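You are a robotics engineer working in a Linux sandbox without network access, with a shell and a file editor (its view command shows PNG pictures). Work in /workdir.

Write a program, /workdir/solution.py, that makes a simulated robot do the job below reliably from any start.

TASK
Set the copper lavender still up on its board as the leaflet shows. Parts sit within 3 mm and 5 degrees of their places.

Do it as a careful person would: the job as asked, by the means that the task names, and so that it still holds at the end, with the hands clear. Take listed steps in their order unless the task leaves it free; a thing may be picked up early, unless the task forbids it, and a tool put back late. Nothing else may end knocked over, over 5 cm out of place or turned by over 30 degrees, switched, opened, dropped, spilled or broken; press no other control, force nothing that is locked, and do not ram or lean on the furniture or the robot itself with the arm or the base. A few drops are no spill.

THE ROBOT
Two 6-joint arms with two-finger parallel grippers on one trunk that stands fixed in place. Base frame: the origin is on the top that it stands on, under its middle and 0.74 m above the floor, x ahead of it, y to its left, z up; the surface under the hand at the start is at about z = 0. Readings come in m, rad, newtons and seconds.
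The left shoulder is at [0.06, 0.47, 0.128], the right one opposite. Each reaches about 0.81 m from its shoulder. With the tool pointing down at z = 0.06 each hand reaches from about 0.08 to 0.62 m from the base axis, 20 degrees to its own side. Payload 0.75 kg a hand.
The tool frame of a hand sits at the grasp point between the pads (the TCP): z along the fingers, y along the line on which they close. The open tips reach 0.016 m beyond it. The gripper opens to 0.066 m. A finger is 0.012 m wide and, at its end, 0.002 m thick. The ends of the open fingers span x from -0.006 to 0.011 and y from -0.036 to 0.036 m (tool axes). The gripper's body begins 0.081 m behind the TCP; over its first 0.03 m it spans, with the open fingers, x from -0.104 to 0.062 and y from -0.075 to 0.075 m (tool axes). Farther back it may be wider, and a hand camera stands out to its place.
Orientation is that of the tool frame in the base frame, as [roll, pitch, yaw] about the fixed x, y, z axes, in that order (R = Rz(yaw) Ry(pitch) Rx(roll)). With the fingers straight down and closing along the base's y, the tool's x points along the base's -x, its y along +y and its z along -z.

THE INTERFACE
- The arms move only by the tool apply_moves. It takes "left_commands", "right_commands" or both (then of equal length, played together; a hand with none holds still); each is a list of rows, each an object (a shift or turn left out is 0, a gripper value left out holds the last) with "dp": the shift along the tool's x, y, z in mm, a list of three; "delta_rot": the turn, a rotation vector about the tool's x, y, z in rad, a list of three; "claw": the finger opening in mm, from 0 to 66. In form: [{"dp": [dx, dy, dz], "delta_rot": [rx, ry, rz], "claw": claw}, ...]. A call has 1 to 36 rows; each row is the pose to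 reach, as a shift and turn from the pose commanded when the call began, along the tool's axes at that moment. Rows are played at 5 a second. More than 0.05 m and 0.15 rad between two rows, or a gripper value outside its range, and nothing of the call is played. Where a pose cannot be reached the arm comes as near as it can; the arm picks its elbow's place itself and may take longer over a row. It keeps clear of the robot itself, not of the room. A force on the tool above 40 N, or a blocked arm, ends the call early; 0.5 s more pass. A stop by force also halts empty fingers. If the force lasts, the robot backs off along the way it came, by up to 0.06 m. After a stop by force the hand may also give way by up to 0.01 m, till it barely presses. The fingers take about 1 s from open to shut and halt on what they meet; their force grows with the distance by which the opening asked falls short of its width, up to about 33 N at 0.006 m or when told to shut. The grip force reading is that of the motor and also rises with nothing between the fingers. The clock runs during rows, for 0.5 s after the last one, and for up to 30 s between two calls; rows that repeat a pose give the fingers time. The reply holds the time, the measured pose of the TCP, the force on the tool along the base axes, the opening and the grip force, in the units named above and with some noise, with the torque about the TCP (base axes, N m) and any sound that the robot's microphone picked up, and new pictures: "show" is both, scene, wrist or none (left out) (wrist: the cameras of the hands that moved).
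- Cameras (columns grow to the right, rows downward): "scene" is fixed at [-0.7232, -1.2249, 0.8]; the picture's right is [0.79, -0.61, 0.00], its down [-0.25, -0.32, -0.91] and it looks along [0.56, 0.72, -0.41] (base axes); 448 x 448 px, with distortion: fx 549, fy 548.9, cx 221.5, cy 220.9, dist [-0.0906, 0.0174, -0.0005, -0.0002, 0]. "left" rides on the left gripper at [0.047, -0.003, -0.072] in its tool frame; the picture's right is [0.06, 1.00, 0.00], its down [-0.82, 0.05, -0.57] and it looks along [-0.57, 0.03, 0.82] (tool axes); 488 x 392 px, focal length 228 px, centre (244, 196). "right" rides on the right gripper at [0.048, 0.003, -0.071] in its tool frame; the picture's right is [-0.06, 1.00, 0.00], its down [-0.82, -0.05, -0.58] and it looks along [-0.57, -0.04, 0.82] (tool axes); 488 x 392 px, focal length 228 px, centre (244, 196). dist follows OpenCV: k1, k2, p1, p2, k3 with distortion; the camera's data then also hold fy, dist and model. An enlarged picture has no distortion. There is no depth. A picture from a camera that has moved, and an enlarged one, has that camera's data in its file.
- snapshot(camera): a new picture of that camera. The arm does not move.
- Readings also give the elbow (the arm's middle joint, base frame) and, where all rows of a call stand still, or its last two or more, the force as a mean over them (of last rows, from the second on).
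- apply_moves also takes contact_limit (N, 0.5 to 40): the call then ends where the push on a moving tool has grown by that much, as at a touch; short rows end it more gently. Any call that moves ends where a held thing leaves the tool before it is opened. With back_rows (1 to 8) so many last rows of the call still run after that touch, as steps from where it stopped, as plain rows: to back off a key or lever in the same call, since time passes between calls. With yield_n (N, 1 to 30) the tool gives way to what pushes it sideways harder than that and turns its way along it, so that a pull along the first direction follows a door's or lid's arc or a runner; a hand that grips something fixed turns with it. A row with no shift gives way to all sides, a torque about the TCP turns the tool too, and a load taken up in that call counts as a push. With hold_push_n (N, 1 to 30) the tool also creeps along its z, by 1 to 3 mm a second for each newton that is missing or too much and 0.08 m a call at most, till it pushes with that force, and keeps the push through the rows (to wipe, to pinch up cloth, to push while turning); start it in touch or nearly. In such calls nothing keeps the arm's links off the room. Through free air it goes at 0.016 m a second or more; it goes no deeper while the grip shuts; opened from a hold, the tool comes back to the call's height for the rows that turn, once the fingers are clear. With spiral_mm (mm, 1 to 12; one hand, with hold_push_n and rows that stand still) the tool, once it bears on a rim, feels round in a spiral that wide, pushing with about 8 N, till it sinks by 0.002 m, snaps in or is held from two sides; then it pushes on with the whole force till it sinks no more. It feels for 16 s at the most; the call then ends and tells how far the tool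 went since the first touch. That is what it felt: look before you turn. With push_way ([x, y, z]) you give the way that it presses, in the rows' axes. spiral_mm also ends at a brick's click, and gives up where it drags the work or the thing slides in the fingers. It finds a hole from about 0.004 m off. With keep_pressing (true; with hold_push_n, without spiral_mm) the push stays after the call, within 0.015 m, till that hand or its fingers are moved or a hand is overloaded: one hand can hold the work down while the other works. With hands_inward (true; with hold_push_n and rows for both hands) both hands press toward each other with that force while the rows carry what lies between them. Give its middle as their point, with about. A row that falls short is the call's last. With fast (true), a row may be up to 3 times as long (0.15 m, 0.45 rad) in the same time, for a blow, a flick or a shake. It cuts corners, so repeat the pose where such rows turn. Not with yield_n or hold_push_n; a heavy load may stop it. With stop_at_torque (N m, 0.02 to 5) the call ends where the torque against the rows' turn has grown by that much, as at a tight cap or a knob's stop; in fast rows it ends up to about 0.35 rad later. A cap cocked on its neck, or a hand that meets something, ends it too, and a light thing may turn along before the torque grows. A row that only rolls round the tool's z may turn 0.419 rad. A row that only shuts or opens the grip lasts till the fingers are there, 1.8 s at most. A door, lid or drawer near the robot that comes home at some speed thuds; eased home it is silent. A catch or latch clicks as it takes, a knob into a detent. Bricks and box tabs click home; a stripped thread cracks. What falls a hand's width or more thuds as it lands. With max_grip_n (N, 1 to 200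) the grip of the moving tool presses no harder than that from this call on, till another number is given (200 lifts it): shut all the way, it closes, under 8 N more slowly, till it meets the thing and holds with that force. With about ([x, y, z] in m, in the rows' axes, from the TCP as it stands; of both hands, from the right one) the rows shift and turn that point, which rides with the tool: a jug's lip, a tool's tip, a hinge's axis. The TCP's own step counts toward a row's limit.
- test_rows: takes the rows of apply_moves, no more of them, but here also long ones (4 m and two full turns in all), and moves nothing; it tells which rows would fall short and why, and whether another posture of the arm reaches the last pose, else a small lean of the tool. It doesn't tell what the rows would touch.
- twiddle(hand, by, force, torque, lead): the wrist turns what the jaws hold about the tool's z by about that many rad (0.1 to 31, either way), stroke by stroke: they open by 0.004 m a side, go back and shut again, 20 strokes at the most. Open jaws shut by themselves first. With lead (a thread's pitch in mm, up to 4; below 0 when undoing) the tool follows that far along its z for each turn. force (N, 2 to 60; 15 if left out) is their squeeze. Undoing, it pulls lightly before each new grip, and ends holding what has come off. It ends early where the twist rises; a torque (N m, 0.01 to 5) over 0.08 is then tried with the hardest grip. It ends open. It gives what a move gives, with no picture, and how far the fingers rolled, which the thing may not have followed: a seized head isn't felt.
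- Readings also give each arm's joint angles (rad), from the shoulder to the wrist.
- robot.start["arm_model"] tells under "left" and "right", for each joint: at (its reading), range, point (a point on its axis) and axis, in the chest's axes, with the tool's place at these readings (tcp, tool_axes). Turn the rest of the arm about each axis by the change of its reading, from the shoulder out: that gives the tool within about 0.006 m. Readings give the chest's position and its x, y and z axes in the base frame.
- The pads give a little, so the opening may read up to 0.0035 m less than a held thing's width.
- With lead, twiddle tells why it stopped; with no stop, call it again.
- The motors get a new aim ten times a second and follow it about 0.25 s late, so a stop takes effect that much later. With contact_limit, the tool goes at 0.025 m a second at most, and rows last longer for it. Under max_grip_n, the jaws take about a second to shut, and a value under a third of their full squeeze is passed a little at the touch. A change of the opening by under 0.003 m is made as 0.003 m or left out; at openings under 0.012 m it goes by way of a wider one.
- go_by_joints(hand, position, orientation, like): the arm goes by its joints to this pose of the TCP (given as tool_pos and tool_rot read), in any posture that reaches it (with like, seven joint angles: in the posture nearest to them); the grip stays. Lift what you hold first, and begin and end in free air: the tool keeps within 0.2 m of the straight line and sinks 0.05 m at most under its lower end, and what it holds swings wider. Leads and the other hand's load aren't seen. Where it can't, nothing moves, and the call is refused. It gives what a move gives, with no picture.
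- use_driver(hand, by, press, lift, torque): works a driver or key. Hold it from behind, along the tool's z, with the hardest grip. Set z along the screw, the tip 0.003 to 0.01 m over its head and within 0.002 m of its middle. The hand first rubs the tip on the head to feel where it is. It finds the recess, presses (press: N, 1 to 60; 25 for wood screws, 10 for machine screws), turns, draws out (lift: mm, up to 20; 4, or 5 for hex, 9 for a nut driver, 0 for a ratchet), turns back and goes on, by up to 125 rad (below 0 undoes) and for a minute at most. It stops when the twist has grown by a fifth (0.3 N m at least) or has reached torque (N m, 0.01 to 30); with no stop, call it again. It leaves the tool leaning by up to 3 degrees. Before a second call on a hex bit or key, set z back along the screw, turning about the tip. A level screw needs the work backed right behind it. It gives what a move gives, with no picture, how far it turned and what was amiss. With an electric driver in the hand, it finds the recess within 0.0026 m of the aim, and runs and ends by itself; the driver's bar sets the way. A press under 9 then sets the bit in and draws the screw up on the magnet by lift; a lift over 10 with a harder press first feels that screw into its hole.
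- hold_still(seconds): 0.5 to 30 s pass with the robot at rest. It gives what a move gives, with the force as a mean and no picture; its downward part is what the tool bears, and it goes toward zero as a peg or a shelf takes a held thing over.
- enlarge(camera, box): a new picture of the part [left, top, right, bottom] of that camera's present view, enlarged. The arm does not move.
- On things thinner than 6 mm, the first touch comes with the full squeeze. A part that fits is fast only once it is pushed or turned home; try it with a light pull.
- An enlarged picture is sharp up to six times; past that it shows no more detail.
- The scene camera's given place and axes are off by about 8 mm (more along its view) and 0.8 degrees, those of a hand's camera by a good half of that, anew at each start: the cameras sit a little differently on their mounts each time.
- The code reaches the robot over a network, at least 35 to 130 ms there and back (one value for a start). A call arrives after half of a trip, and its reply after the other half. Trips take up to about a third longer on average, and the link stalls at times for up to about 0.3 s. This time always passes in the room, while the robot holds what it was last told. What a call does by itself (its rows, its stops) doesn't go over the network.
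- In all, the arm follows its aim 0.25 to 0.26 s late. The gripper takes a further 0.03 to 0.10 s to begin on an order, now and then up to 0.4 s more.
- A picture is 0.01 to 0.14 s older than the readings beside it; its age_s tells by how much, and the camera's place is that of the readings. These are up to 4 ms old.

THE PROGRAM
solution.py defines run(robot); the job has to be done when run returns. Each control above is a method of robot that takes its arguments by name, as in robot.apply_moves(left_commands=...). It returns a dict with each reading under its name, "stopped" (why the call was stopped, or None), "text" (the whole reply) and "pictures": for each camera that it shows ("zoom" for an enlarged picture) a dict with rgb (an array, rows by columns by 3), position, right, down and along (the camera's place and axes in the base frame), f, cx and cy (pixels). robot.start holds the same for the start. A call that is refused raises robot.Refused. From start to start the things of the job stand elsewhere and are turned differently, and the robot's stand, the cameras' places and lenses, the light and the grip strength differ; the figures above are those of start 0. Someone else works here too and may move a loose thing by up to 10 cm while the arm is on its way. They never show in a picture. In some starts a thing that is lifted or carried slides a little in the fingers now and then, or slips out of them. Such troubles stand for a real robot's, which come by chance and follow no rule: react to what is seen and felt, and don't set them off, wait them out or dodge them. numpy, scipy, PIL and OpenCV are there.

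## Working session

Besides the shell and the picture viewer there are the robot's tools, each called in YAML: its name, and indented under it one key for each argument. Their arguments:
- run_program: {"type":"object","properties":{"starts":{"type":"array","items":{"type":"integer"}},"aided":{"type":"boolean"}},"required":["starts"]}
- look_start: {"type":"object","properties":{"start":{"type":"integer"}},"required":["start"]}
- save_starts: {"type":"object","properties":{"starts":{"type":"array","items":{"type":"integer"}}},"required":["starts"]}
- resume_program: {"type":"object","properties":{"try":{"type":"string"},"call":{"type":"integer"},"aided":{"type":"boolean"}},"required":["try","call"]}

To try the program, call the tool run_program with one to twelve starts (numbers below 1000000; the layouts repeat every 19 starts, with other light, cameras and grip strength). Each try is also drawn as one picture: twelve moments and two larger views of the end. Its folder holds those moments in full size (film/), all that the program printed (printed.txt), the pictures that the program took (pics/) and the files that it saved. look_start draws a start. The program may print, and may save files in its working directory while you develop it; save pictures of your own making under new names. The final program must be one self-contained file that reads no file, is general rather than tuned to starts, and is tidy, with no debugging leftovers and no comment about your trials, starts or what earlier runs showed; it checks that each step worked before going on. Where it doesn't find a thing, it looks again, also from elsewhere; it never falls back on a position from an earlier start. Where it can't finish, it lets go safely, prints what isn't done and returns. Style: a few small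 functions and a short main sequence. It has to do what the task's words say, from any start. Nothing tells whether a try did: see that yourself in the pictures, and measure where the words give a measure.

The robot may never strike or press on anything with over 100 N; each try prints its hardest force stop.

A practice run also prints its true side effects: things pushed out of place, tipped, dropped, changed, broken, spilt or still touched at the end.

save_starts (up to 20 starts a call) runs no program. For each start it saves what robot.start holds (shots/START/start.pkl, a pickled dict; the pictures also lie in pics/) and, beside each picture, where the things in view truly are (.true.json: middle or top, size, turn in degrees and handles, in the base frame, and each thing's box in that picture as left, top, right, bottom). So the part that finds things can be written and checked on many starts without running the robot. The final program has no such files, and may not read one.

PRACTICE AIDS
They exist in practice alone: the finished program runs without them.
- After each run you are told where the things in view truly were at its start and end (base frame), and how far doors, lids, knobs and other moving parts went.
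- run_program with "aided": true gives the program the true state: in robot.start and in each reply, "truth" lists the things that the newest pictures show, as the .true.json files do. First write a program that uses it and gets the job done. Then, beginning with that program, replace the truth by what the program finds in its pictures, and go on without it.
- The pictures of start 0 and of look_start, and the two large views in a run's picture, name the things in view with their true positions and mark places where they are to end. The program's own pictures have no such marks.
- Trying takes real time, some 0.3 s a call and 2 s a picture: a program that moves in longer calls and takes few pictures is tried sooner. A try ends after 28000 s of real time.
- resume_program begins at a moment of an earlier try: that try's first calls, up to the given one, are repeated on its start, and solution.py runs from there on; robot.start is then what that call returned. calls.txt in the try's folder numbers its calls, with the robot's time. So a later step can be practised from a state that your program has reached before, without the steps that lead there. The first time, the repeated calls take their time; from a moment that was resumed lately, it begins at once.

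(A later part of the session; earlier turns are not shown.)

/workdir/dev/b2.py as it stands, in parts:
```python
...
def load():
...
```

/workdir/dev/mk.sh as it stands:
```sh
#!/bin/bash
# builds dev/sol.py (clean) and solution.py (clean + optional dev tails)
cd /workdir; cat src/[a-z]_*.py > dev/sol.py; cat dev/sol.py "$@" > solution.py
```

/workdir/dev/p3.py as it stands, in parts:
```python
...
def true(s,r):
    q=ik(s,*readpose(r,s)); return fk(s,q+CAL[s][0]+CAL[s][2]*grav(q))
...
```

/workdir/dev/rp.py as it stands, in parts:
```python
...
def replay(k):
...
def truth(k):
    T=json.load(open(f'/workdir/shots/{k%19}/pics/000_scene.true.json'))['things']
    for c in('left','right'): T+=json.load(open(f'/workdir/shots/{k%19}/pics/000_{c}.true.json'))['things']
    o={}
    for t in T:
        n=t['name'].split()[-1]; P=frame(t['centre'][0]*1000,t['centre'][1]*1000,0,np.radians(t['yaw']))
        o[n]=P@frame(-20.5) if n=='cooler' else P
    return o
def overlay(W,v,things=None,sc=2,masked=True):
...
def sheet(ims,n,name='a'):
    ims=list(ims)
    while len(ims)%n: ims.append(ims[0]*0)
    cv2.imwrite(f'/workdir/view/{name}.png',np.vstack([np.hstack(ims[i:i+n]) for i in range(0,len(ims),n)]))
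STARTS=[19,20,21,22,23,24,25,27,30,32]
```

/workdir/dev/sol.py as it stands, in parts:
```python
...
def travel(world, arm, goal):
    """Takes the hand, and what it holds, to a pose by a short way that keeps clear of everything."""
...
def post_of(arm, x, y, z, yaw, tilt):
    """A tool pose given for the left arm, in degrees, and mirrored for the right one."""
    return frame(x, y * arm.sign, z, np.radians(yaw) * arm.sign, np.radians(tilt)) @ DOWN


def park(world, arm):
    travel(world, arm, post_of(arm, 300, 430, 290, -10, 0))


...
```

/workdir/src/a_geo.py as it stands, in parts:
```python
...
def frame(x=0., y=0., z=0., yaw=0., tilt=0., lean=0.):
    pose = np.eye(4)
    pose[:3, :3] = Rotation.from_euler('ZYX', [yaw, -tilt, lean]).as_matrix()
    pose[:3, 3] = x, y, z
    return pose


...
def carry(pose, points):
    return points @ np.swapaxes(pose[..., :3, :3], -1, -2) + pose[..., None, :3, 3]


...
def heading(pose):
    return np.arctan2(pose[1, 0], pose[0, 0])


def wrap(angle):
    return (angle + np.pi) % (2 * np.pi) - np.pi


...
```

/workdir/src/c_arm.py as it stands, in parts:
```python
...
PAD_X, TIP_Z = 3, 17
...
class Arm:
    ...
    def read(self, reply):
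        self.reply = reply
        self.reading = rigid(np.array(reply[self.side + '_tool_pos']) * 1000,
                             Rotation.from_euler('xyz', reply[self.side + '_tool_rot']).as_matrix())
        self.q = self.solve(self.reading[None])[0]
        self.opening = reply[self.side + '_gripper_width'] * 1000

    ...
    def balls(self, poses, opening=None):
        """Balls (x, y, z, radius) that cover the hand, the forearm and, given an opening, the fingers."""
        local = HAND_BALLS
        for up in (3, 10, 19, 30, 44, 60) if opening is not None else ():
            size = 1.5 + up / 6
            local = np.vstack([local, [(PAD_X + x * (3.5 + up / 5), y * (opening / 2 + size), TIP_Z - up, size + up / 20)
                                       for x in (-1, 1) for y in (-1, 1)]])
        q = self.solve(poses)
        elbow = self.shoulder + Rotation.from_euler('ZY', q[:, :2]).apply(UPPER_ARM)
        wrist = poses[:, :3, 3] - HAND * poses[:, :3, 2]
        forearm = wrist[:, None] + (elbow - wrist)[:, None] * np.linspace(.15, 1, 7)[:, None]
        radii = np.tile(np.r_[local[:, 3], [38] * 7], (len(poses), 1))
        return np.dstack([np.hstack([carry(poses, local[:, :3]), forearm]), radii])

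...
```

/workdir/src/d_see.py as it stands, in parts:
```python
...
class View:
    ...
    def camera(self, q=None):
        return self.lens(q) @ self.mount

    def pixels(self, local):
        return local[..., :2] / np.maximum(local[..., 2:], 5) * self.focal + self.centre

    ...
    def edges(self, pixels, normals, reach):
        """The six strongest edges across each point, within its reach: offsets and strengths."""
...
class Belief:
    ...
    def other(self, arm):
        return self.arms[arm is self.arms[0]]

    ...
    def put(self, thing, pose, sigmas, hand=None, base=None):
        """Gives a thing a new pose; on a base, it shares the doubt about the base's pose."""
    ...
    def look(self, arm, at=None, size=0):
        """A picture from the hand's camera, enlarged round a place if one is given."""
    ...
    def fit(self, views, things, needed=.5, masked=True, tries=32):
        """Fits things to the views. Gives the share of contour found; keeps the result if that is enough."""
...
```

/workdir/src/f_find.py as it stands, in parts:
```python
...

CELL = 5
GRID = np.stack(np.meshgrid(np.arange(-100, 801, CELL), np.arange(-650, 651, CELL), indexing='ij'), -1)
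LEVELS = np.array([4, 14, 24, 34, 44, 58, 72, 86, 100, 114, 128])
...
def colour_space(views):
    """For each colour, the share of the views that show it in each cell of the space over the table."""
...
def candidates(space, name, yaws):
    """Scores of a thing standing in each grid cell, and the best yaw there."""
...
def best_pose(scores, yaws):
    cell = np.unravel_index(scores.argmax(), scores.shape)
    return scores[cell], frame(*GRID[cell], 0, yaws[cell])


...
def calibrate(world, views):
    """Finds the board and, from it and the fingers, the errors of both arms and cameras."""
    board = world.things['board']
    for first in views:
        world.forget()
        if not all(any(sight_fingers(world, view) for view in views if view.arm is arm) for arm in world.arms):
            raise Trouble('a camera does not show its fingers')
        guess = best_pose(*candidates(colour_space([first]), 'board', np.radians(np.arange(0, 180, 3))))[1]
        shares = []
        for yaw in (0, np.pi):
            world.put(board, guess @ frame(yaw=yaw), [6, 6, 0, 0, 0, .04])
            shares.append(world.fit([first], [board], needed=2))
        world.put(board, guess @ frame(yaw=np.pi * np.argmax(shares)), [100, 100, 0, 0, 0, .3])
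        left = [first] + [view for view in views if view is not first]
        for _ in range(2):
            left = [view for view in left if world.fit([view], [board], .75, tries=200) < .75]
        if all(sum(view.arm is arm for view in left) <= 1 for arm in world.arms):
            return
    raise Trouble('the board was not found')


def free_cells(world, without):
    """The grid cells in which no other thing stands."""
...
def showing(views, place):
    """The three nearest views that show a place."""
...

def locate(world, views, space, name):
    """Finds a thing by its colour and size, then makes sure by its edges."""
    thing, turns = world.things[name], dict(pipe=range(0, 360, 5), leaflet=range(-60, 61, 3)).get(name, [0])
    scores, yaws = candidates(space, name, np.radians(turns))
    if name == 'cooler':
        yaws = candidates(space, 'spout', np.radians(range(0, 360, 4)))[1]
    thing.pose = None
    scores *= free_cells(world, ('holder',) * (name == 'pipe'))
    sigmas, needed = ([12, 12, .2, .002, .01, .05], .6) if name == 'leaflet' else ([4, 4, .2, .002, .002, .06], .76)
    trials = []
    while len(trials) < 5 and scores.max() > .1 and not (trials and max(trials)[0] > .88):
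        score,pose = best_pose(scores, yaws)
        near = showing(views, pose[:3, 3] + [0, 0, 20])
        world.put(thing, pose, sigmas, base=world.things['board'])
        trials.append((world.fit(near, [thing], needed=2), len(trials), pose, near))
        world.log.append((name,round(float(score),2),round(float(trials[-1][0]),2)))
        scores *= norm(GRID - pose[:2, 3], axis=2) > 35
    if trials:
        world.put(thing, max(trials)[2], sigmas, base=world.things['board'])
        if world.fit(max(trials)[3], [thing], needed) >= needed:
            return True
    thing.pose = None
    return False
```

```bash
cd /workdir && cat dev/rec.py dev/p4.py dev/rp.py dev/t4.py dev/rm.py
```

```text
# ---- development only: records every call
import pickle as _pk, time as _time, traceback as _tb
class _Rec:
    def __init__(s, robot):
        s.r, s.start, s.Refused, s.log = robot, robot.start, robot.Refused, []
    def __getattr__(s, name):
        def call(**kw):
            out = getattr(s.r, name)(**kw)
            s.log.append((name, kw, out))
            return out
        return call
_run = run
def run(robot):
    rec = _Rec(robot); t = _time.time()
    try:
        _run(rec)
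    except Exception:
        print(_tb.format_exc()[-1200:])
    finally:
        _pk.dump({'start': robot.start, 'log': rec.log}, open('rec.pkl', 'wb'))
        print('real s', round(_time.time() - t), 'cpu', round(_time.process_time()), 'calls', len(rec.log))
POSTS=[(230,70,300,0,0),(300,210,290,-80,5),(240,110,230,-15,0),(290,270,240,-65,22),(410,160,270,-130,8),(330,420,370,-150,-25),(230,370,300,-120,-20),(370,330,330,20,-5),(440,490,320,-15,-5)]
def run(robot):
    world=Belief(robot)
    for arm in world.arms: park(world,arm)
    for arm in world.arms:
        for k,p in enumerate(POSTS):
            travel(world,arm,post_of(arm,*p)); world.look(arm)
            if k==0:
                arm.grip(20); world.look(arm); arm.grip(66)
        park(world,arm)
import sys,pickle,json,glob,time; sys.path.insert(0,'/workdir/dev')
import sol
from sol import *
np.set_printoptions(precision=2,suppress=True,linewidth=200)
class Fake:
    def __init__(s,d): s.start=d['start']
    def snapshot(s,**k): return s.out
    enlarge=snapshot
def rdir(k): return sorted(glob.glob(f'/workdir/runs/*_start{k}/rec.pkl'))[-1] if isinstance(k,int) else k
def replay(k):
    d=pickle.load(open(rdir(k),'rb')); r=Fake(d); W=Belief(r)
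    def gen():
        for n,kw,o in d['log']:
            if n=='apply_moves':
                for a in W.arms:
                    if a.side+'_commands' in kw: a.read(o)
            elif n=='snapshot':
                r.out=o; yield W.look(W.arms[kw['camera']=='right'])
    return W,gen()
def truth(k):
    T=json.load(open(f'/workdir/shots/{k%19}/pics/000_scene.true.json'))['things']
    for c in('left','right'): T+=json.load(open(f'/workdir/shots/{k%19}/pics/000_{c}.true.json'))['things']
    o={}
    for t in T:
        n=t['name'].split()[-1]; P=frame(t['centre'][0]*1000,t['centre'][1]*1000,0,np.radians(t['yaw']))
        o[n]=P@frame(-20.5) if n=='cooler' else P
    return o
def overlay(W,v,things=None,sc=2,masked=True):
    m=v.clear; im=v.rgb[:,:,::-1].copy(); im[(m>0)&(cv2.erode(m,np.ones((3,3)))==0)]=(0,255,0)
    im=cv2.resize(im,None,fx=sc,fy=sc,interpolation=cv2.INTER_CUBIC)
    for t in things or W.things.values():
        if t.pose is None or not t.pieces: continue
        rows=W.visible(v,t,m if masked else None)
        for u in (v.pixels(carry(inv(v.camera()),rows[:,:3]))+.5)*sc-.5:
            if abs(u).max()<5000: cv2.circle(im,(int(u[0]*16),int(u[1]*16)),int(8+4*sc),(255,255,0),-1,cv2.LINE_AA,4)
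    return im
def sheet(ims,n,name='a'):
    ims=list(ims)
    while len(ims)%n: ims.append(ims[0]*0)
    cv2.imwrite(f'/workdir/view/{name}.png',np.vstack([np.hstack(ims[i:i+n]) for i in range(0,len(ims),n)]))
STARTS=[19,20,21,22,23,24,25,27,30,32]
from rp import *
for k in STARTS:
    W,g=replay(k); V=list(g); V=V[:1]+V[2:11]+V[12:]; t=time.process_time(); W.log=[]
    calibrate(W,[V[i] for i in(0,1,2,3,4,9,10,11,12,13)]); b=W.things['board'].pose; T=truth(k)
    sp=colour_space(V); sc=locate(W,V,sp,'leaflet'); P=W.things['leaflet'].pose if sc else np.eye(4)
    print(k,'leaf',round(sc,2),((P@frame(96))[:2,3]-T['leaflet'][:2,3]).round() if 'leaflet' in T else P[:2,3],round(np.degrees(heading(P))),end=' ')
    for n in ['pipe','boiler','cooler','column','head','ring','burner','sieve','flask']:
        ok=locate(W,V,sp,n); p=W.things[n].pose
        if n=='pipe': W.put(W.things['holder'],p,[0]*6)
        if not ok: print(n,'MISSING',end=' '); continue
        print((p[:2,3]-T[n][:2,3]).round().astype(int),*([round(np.degrees(wrap(heading(p)-heading(T[n]))))] if n in('pipe','cooler') else []),end=' ')
    print(round(time.process_time()-t),'\n   ',' '.join(f'{n[:4]} {a} {b}' for n,a,b in W.log))
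    pickle.dump((W,V),open(f'dev/w{k}.pkl','wb'))
# montage of recorded pictures: rm.py RUN ncols scale idx...
import pickle,sys,cv2,numpy as np
L=pickle.load(open(sys.argv[1]+'/rec.pkl','rb'))['log']
P=[(i,p) for i,(n,kw,o) in enumerate(L) for c,p in o.get('pictures',{}).items()]
sel=[P[k] for k in eval('list(%s)'%sys.argv[4])] if len(sys.argv)>4 else P
ims=[]
for i,p in sel:
    im=cv2.resize(p['rgb'][:,:,::-1],(488,392)); cv2.putText(im,str(i),(5,385),0,1,(255,255,0),2); ims.append(im)
n=int(sys.argv[2])
while len(ims)%n: ims.append(ims[0]*0)
o=np.vstack([np.hstack(ims[i:i+n]) for i in range(0,len(ims),n)]); sc=float(sys.argv[3])
cv2.imwrite('view/a.png',cv2.resize(o,None,fx=sc,fy=sc,interpolation=cv2.INTER_AREA))
```

```bash
cd /workdir && ls runs | head -50; ls runs/009_start19; ls shots/0 shots/0/pics; python3 -c "
import json
for t in json.load(open('shots/0/pics/000_scene.true.json'))['things']: print(t)
"; cat runs/009_start19/calls.txt | head -10
```

```text
002_start1
003_start2
004_start1
004_start10
004_start14
004_start5
005_start0
006_start0
007_start0
008_start0
009_start19
009_start20
009_start21
009_start22
009_start23
009_start24
009_start25
009_start27
009_start30
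009_start32
calls.txt
film
film.png
pics
printed.txt
rec.pkl
solution.py
shots/0:
pics
start.pkl

shots/0/pics:
000_left.json
000_left.png
000_left.true.json
000_right.json
000_right.png
000_right.true.json
000_scene.json
000_scene.png
000_scene.true.json
{'name': 'spirit burner', 'centre': [0.15, 0.131, 0.016], 'size': [0.044, 0.044, 0.031], 'yaw': -56.0, 'tilt': 0, 'foot_top_z': [0.0, 0.031], 'box': [177, 237, 190, 249]}
{'name': 'iron stove ring', 'centre': [0.139, 0.24, 0.024], 'size': [0.08, 0.08, 0.048], 'yaw': 81.0, 'tilt': 0, 'foot_top_z': [0.0, 0.048], 'box': [151, 218, 175, 240]}
{'name': 'copper boiler', 'centre': [0.385, 0.163, 0.032], 'size': [0.092, 0.092, 0.064], 'yaw': -178.0, 'tilt': 0, 'foot_top_z': [0.0, 0.064], 'box': [221, 205, 247, 229]}
{'name': 'copper column', 'centre': [0.221, 0.362, 0.025], 'size': [0.057, 0.057, 0.05], 'yaw': -93.0, 'tilt': 0, 'foot_top_z': [0.0, 0.05], 'box': [156, 203, 173, 219]}
{'name': 'lavender sieve', 'centre': [0.386, -0.001, 0.017], 'size': [0.049, 0.049, 0.034], 'yaw': -153.0, 'tilt': 0, 'foot_top_z': [0.0, 0.034], 'box': [259, 231, 272, 243]}
{'name': 'copper onion head', 'centre': [0.438, 0.325, 0.031], 'size': [0.065, 0.065, 0.062], 'yaw': -102.0, 'tilt': 0, 'foot_top_z': [0.0, 0.062], 'box': [210, 191, 227, 210]}
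{'name': 'blue glass flask', 'centre': [0.144, -0.172, 0.02], 'size': [0.042, 0.042, 0.039], 'yaw': -168.0, 'tilt': 0, 'foot_top_z': [0.0, 0.039], 'box': [233, 270, 248, 287]}
{'name': 'copper cooler', 'centre': [0.036, -0.297, 0.046], 'size': [0.111, 0.07, 0.093], 'yaw': 45.0, 'tilt': 0, 'foot_top_z': [-0.001, 0.093], 'box': [223, 287, 253, 328]}
{'name': 'swan neck pipe', 'centre': [0.422, -0.245, 0.077], 'size': [0.158, 0.018, 0.118], 'yaw': -83.0, 'tilt': 0, 'foot_top_z': [0.018, 0.136], 'box': [308, 219, 350, 265]}
{'name': 'pipe holder', 'centre': [0.422, -0.245, 0.045], 'size': [0.19, 0.06, 0.089], 'yaw': -83.0, 'tilt': 0, 'foot_top_z': [0.0, 0.089], 'box': [306, 231, 358, 279]}
{'name': 'leaflet', 'centre': [0.599, 0.025, 0.133], 'size': [0.42, 0.193, 0.265], 'yaw': -89.0, 'tilt': 0, 'foot_top_z': [0.0, 0.265], 'box': [246, 136, 369, 250]}
1 3.6 s apply_moves
2 6.6 s apply_moves
3 10.2 s apply_moves
4 10.3 s snapshot
5 12.4 s apply_moves
6 12.5 s snapshot
7 14.5 s apply_moves
8 18.1 s apply_moves
9 18.2 s snapshot
10 21.4 s apply_moves
```

View /workdir/start0/pics/000_scene.png

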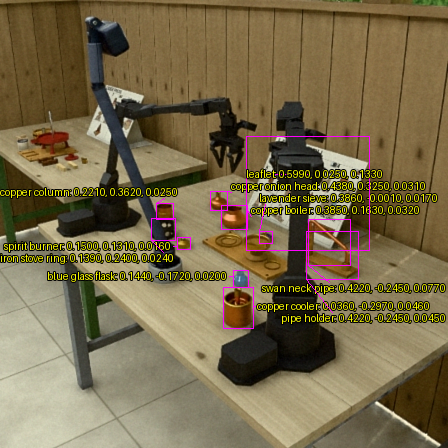

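```bash
cd /workdir && ls -la view pics | head -60; ls runs/004_start1/pics | head -80 | tr '\n' ' '; for r in 005 006 007 008; do ls runs/${r}_start0/pics | wc -l; done
```

```text
pics:
total 8
drwxr-xr-x 2 agent agent 4096 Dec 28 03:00 .
drwxr-xr-x 9 agent agent 4096 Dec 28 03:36 ..

view:
total 25036
drwxr-xr-x 2 agent agent    4096 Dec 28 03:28 .
drwxr-xr-x 9 agent agent    4096 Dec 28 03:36 ..
-rw-r--r-- 1 agent agent 2167990 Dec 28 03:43 a.png
-rw-r--r-- 1 agent agent 1266034 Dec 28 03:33 b.png
-rw-r--r-- 1 agent agent 3361321 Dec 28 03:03 m_left0.png
-rw-r--r-- 1 agent agent 1953406 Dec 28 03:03 m_left1.png
-rw-r--r-- 1 agent agent 3473333 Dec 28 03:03 m_right0.png
-rw-r--r-- 1 agent agent 1893893 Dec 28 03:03 m_right1.png
-rw-r--r-- 1 agent agent 4119986 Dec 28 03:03 m_scene0.png
-rw-r--r-- 1 agent agent 2446081 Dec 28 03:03 m_scene1.png
-rw-r--r-- 1 agent agent 3501858 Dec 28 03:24 z0.png
-rw-r--r-- 1 agent agent 1427557 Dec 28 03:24 z1.png
000_left.json 000_left.png 000_right.json 000_right.png 000_scene.json 000_scene.png 001_zoom.json 001_zoom.png 002_zoom.json 002_zoom.png 003_zoom.json 003_zoom.png 004_zoom.json 004_zoom.png 005_zoom.json 005_zoom.png 006_zoom.json 006_zoom.png 007_zoom.json 007_zoom.png 008_zoom.json 008_zoom.png 009_zoom.json 009_zoom.png 202
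98
144
46
```

View /workdir/view/z1.png

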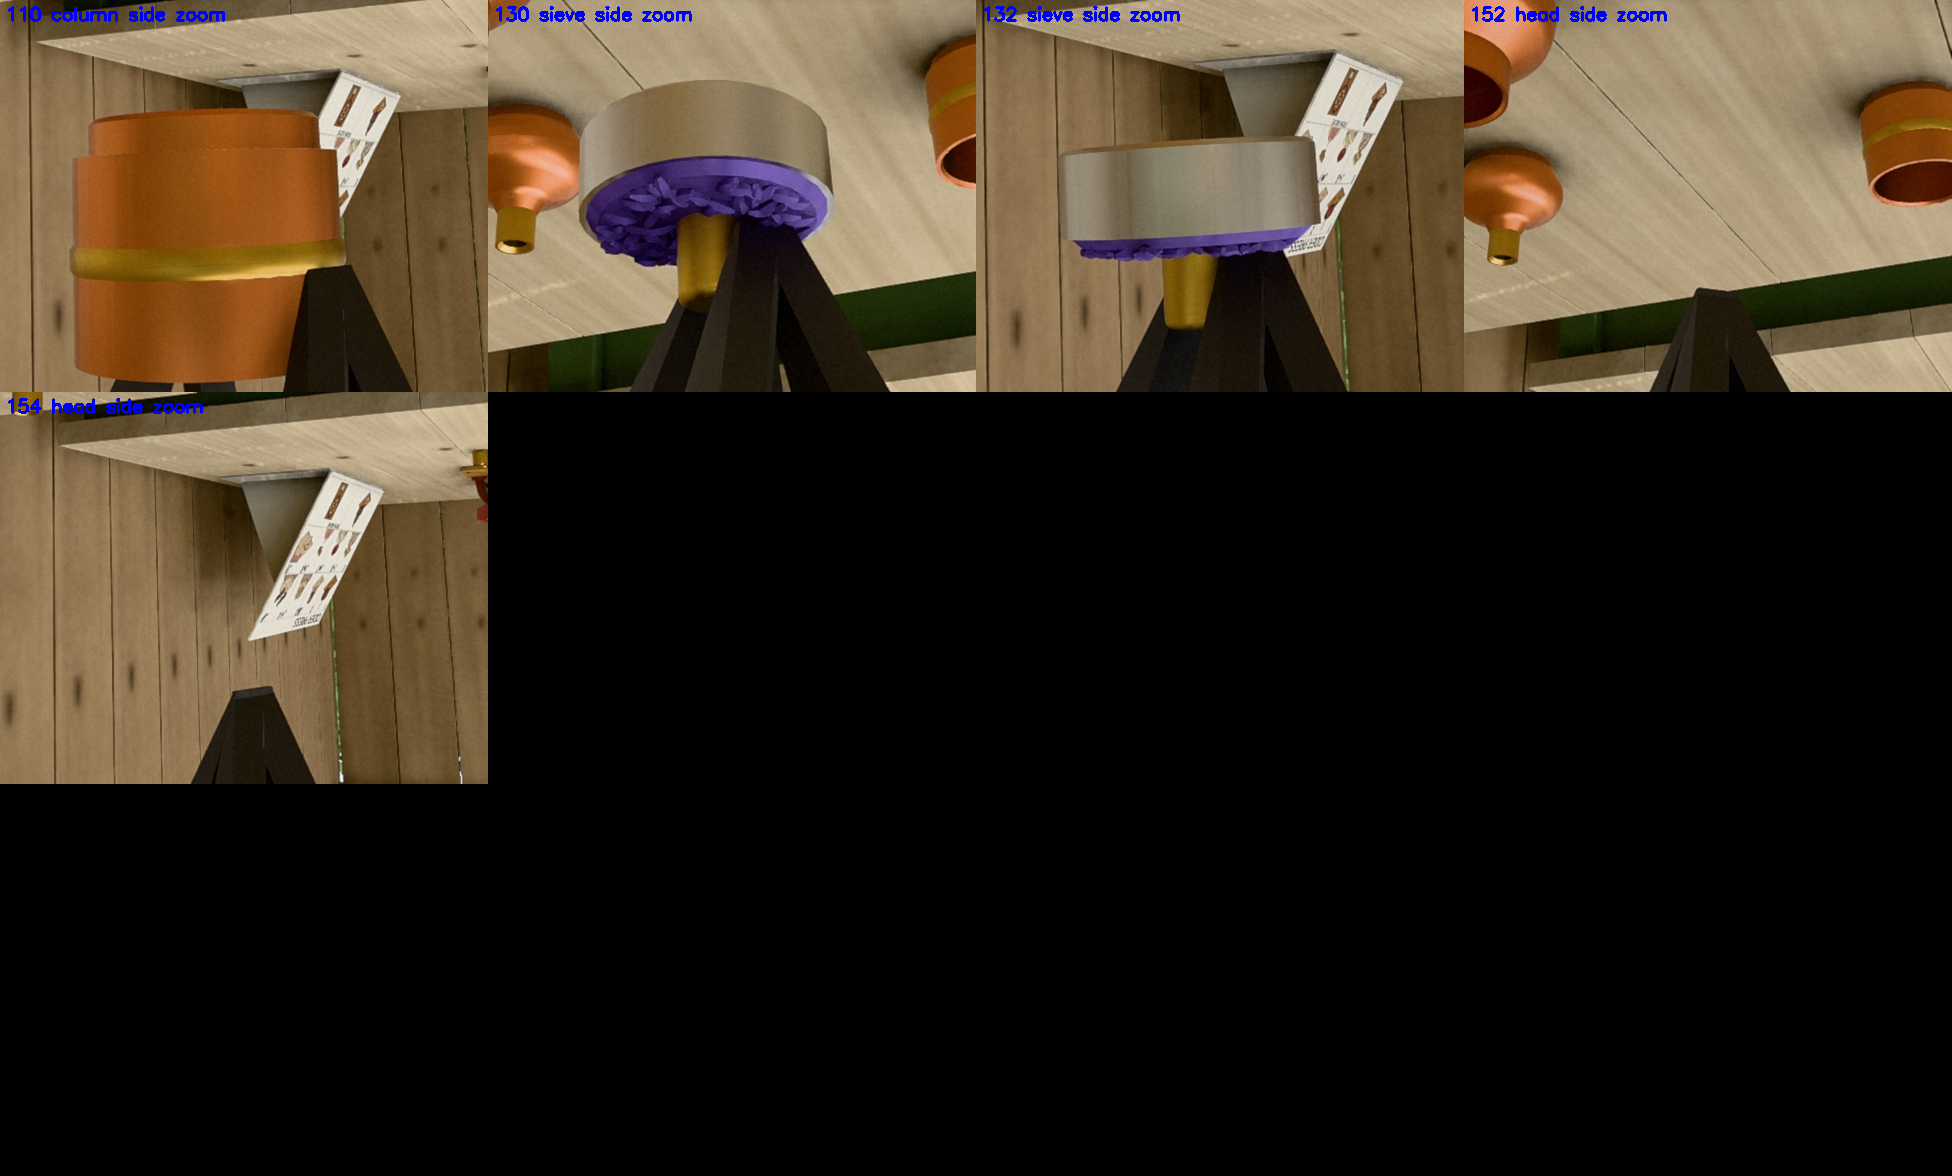

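```bash
cd /workdir && python3 - <<'E'
import cv2,glob,numpy as np
fs=sorted(glob.glob('runs/004_start1/pics/00*_zoom.png'))
ims=[cv2.resize(cv2.imread(f),(400,330)) for f in fs]
cv2.imwrite('view/a.png',np.vstack([np.hstack(ims[i:i+3]) for i in (0,3,6)]))
E
```

```text
(no output)
```

View /workdir/view/a.png

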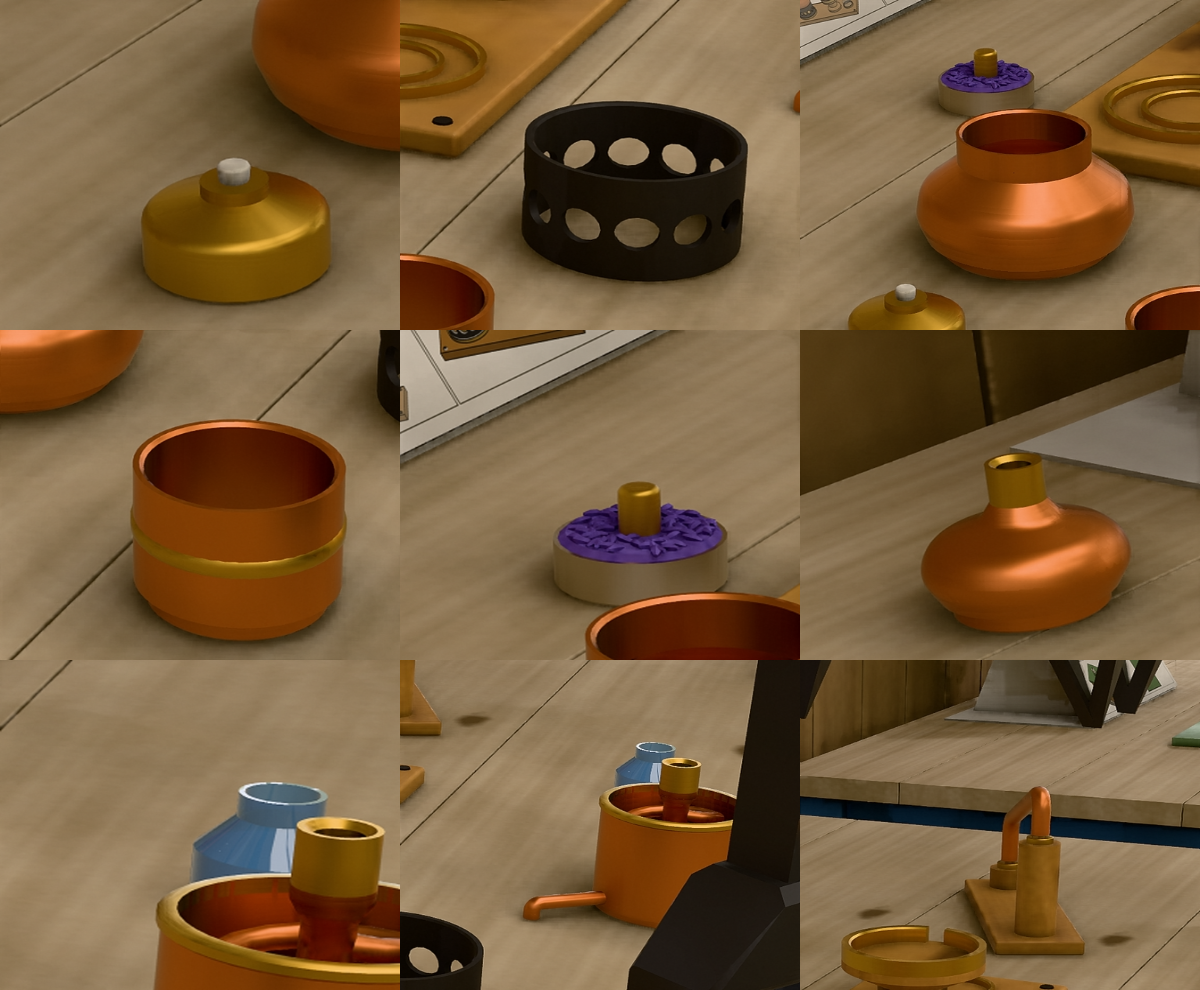

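```bash
cd /workdir && python3 - <<'E'
import re
s=open('src/f_find.py').read()
i=s.index('def locate(')
s=s[:i]+'''def locate(world, views, space, name):
    """Finds a thing by its colour and size, then makes sure by its edges."""
    thing, sigmas = world.things[name], [4, 4, .2, .002, .002, .06]
    scores, yaws = candidates(space, name, np.radians(range(0, 360, 5)) if name == 'pipe' else [0])
    if name == 'cooler':
        yaws = candidates(space, 'spout', np.radians(range(0, 360, 4)))[1]
    thing.pose = thing.hand = None
    scores *= free_cells(world, ('holder',) * (name == 'pipe'))
    trials = []
    while len(trials) < 5 and scores.max() > .1 and not (trials and max(trials)[0] > .85):
        pose = best_pose(scores, yaws)
        near = showing(views, pose[:3, 3] + [0, 0, 20])
        world.put(thing, pose, sigmas, base=world.things['board'])
        trials.append((world.fit(near, [thing], needed=2), len(trials), pose, near))
        scores *= norm(GRID - pose[:2, 3], axis=2) > 35
    if trials:
        world.put(thing, max(trials)[2], sigmas, base=world.things['board'])
        if world.fit(max(trials)[3], [thing], .76) >= .76:
            return True
    thing.pose = None
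    return False


def survey(world, posts):
    """Pictures of the table from each post, by both hands."""
    views = []
    for arm in world.arms:
        park(world, world.other(arm))
        for post in posts:
            travel(world, arm, post_of(arm, *post))
            views.append(world.look(arm))
    return views


def find_all(world):
    """Looks the table over; the leaflet stands beyond the board."""
    views = survey(world, BOARD_POSTS + SIDE_POSTS)
    calibrate(world, [view for k, view in enumerate(views) if k % (len(views) // 2) < len(BOARD_POSTS)])
    space, things = colour_space(views), world.things
    scores, yaws = candidates(space, 'leaflet', np.radians(range(-30, 31, 2)))
    things['leaflet'].pose = best_pose(scores * (GRID[..., 0] > things['board'].pose[0, 3] + 60), yaws)
    for name in ('pipe', 'boiler', 'cooler', 'column', 'head', 'ring', 'burner', 'sieve', 'flask'):
        if locate(world, views, space, name) and name == 'pipe':
            world.put(things['holder'], things['pipe'].pose, [0] * 6)
'''
s=s.replace("""    cell = np.unravel_index(scores.argmax(), scores.shape)
    return scores[cell], frame(*GRID[cell], 0, yaws[cell])""","""    cell = np.unravel_index(scores.argmax(), scores.shape)
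    return frame(*GRID[cell], 0, yaws[cell])""")
s=s.replace("np.radians(np.arange(0, 180, 3))))[1]","np.radians(np.arange(0, 180, 3))))")
s=s.replace("CELL = 5\n","""BOARD_POSTS = [(230, 70, 300, 0, 0), (300, 210, 290, -80, 5), (240, 110, 230, -15, 0), (290, 270, 240, -65, 22),
               (410, 160, 270, -130, 8)]
SIDE_POSTS = [(330, 420, 370, -150, -25), (230, 370, 300, -120, -20), (370, 330, 330, 20, -5), (440, 490, 320, -15, -5)]
CELL = 5
""")
open('src/f_find.py','w').write(s)
s=open('src/c_arm.py').read()
s=s.replace("""            size = 1.5 + up / 6
            local = np.vstack([local, [(PAD_X + x * (3.5 + up / 5), y * (opening / 2 + size), TIP_Z - up, size + up / 20)
                                       for x in (-1, 1) for y in (-1, 1)]])""","""            local = np.vstack([local, [(PAD_X + x * (3.5 + up / 5), y * (opening / 2 + 1 + .27 * up), TIP_Z - up, 1.5 + up / 5)
                                       for x in (-1, 1) for y in (-1, 1)]])""")
open('src/c_arm.py','w').write(s)
E
bash dev/mk.sh
cat > dev/t4.py <<'E'
from rp import *
for k in STARTS:
    W,g=replay(k); V=list(g); V=V[:1]+V[2:11]+V[12:]; t=time.process_time()
    sol.survey=lambda w,p:V
    find_all(W); T=truth(k); P=W.things['leaflet'].pose
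    print(k,'leaf',((P@frame(96))[:2,3]-T['leaflet'][:2,3]).round() if 'leaflet' in T else P[:2,3],round(np.degrees(heading(P))),end=' ')
    for n in ['pipe','boiler','cooler','column','head','ring','burner','sieve','flask']:
        p=W.things[n].pose
        if p is None: print(n,'MISSING',end=' '); continue
        print((p[:2,3]-T[n][:2,3]).round().astype(int),*([round(np.degrees(wrap(heading(p)-heading(T[n]))))] if n in('pipe','cooler') else []),end=' ')
    print(round(time.process_time()-t))
    pickle.dump((W,V),open(f'dev/w{k}.pkl','wb'))
E
cd dev && OMP_NUM_THREADS=1 python3 t4.py; python3 -c "
import pickle
d=pickle.load(open('/workdir/shots/0/start.pkl','rb'))
for j in d['arm_model']['left']['joints'] if 'joints' in d['arm_model']['left'] else d['arm_model']['left'].items(): print(j)
"
```

```text
19 leaf [ 7. -8.] -2 [ 1 -5] -1 [ 9 -4] [0 1] -1 [10  0] [ 9 -5] [8 1] [7 1] [ 7 -4] [5 1] 9
('at', [0.89832, 0.26581, 0.0, 1.17373, -0.00017, 1.71496, 0.89605])
('range', [[-3.05433, 3.05433], [-1.81514, 1.22173], [0.0, 0.0], [0.03491, 3.10669], [-3.05433, 3.05433], [-1.8326, 2.19911], [-3.05433, 3.05433]])
('point', [[0.06, 0.47, -0.048], [0.06, 0.47, 0.0], [0.06, 0.47, 0.0], [0.1449, 0.3634, 0.2738], [0.2684, 0.2083, 0.3], [0.3302, 0.1307, 0.3131], [0.3293, 0.1318, 0.2083]])
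('axis', [[0.0, 0.0, -1.0], [0.7823, 0.6229, 0.0], [0.0, 0.0, 0.0], [0.7823, 0.6229, 0.0], [-0.6175, 0.7756, -0.1308], [0.7823, 0.6229, 0.0002], [0.0079, -0.0103, 0.9999]])
('slides', [False, False, False, False, False, False, False])
('tcp', [0.3286, 0.1327, 0.1133])
('tool_axes', [[-1.0, 0.0015, 0.0072], [0.0016, 0.9999, 0.0102], [-0.0072, 0.0103, -0.9999]])Traceback (most recent call last):
  File "/workdir/dev/t4.py", line 12, in <module>
    pickle.dump((W,V),open(f'dev/w{k}.pkl','wb'))
                      ~~~~^^^^^^^^^^^^^^^^^^^^^^
FileNotFoundError: [Errno 2] No such file or directory: 'dev/w19.pkl'
```

```bash
cd /workdir && OMP_NUM_THREADS=1 python3 dev/t4.py
```

```text
19 leaf [ 7. -8.] -2 [ 1 -5] -1 [ 9 -4] [0 1] -1 [10  0] [ 9 -5] [8 1] [7 1] [ 7 -4] [5 1] 9
20 leaf [7. 3.] 2 [11  0] 1 [8 0] [10  0] 0 [6 0] [8 5] [7 2] [5 2] [9 2] [10 -2] 9
21 leaf [-4.  2.] 4 [-4  0] 0 [-5  0] [-5  0] 0 [-7 -1] [-8  2] [-6  0] [-4 -2] [-6  1] [-2  1] 8
22 leaf [ 9. -4.] -4 [ 5 -4] 0 [ 6 -4] [ 3 -5] 0 [ 6 -3] [ 3 -3] [ 2 -4] [ 3 -3] [ 6 -4] [ 4 -2] 8
23 leaf [ 4. 14.] -2 [ 7 10] 2 [3 2] [ 2 10] 0 [-5  6] [-2  6] [-5  4] [-1  3] [-1  4] [4 0] 8
24 leaf [ 615. -100.] 2 [8 0] 0 [6 2] [ 1 -4] 1 [-1  2] [-1  5] [2 0] [-1  1] [-1  0] [ 0 -5] 8
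25 leaf [-2.  4.] 2 [ 0 -1] 0 [-1 -6] [-1 -1] 0 [0 0] [-2 -1] [-4  0] [-5 -2] [-4  0] [0 0] 8
27 leaf [ 8. -4.] 2 [6 0] 0 [10  0] [5 3] -1 [8 1] [ 7 -3] [10  0] [10 -3] [10 -3] [8 0] 8
30 leaf [605. -55.] 2 [-2  0] 0 [-3  2] [-3 -1] 0 [-1  3] [-3  3] [-3  3] [-2  2] [-1  1] [-1  1] 8
32 leaf [3. 2.] 2 [ 1 -4] 0 [ 4 -1] [-1  0] -1 [1 1] [0 2] [0 4] burner MISSING [2 1] [ 0 -2] 8
```

```bash
cd /workdir && cat > dev/t5.py <<'E'
from rp import *
W,V=pickle.load(open('dev/w32.pkl','rb')); T=truth(32)
print(T['burner'][:2,3])
sp=colour_space(V); th=W.things['burner']
sc,y=candidates(sp,'burner',[0]); sc*=free_cells(W,()); P=best_pose(sc,y); print(P[:2,3],sc.max())
near=showing(V,T['burner'][:3,3]+[0,0,20])
W.put(th,P,[4,4,.2,.002,.002,.06],base=W.things['board']); print(W.fit(near,[th],.1),th.pose[:3,3])
ims=[]
for v in near:
    im=overlay(W,v,sc=5); u=(v.pixels(carry(inv(v.camera()),T['burner'][None,:3,3]))[0]*5).astype(int)
    im=cv2.copyMakeBorder(im,250,250,250,250,0); ims.append(im[u[1]:u[1]+500,u[0]:u[0]+500])
sheet(ims,3)
E
OMP_NUM_THREADS=1 python3 dev/t5.py
```

```text
[151. 103.]
[160. 105.] 0.44880027
0.9599101673412767 [154.19 104.18  -0.05]
```

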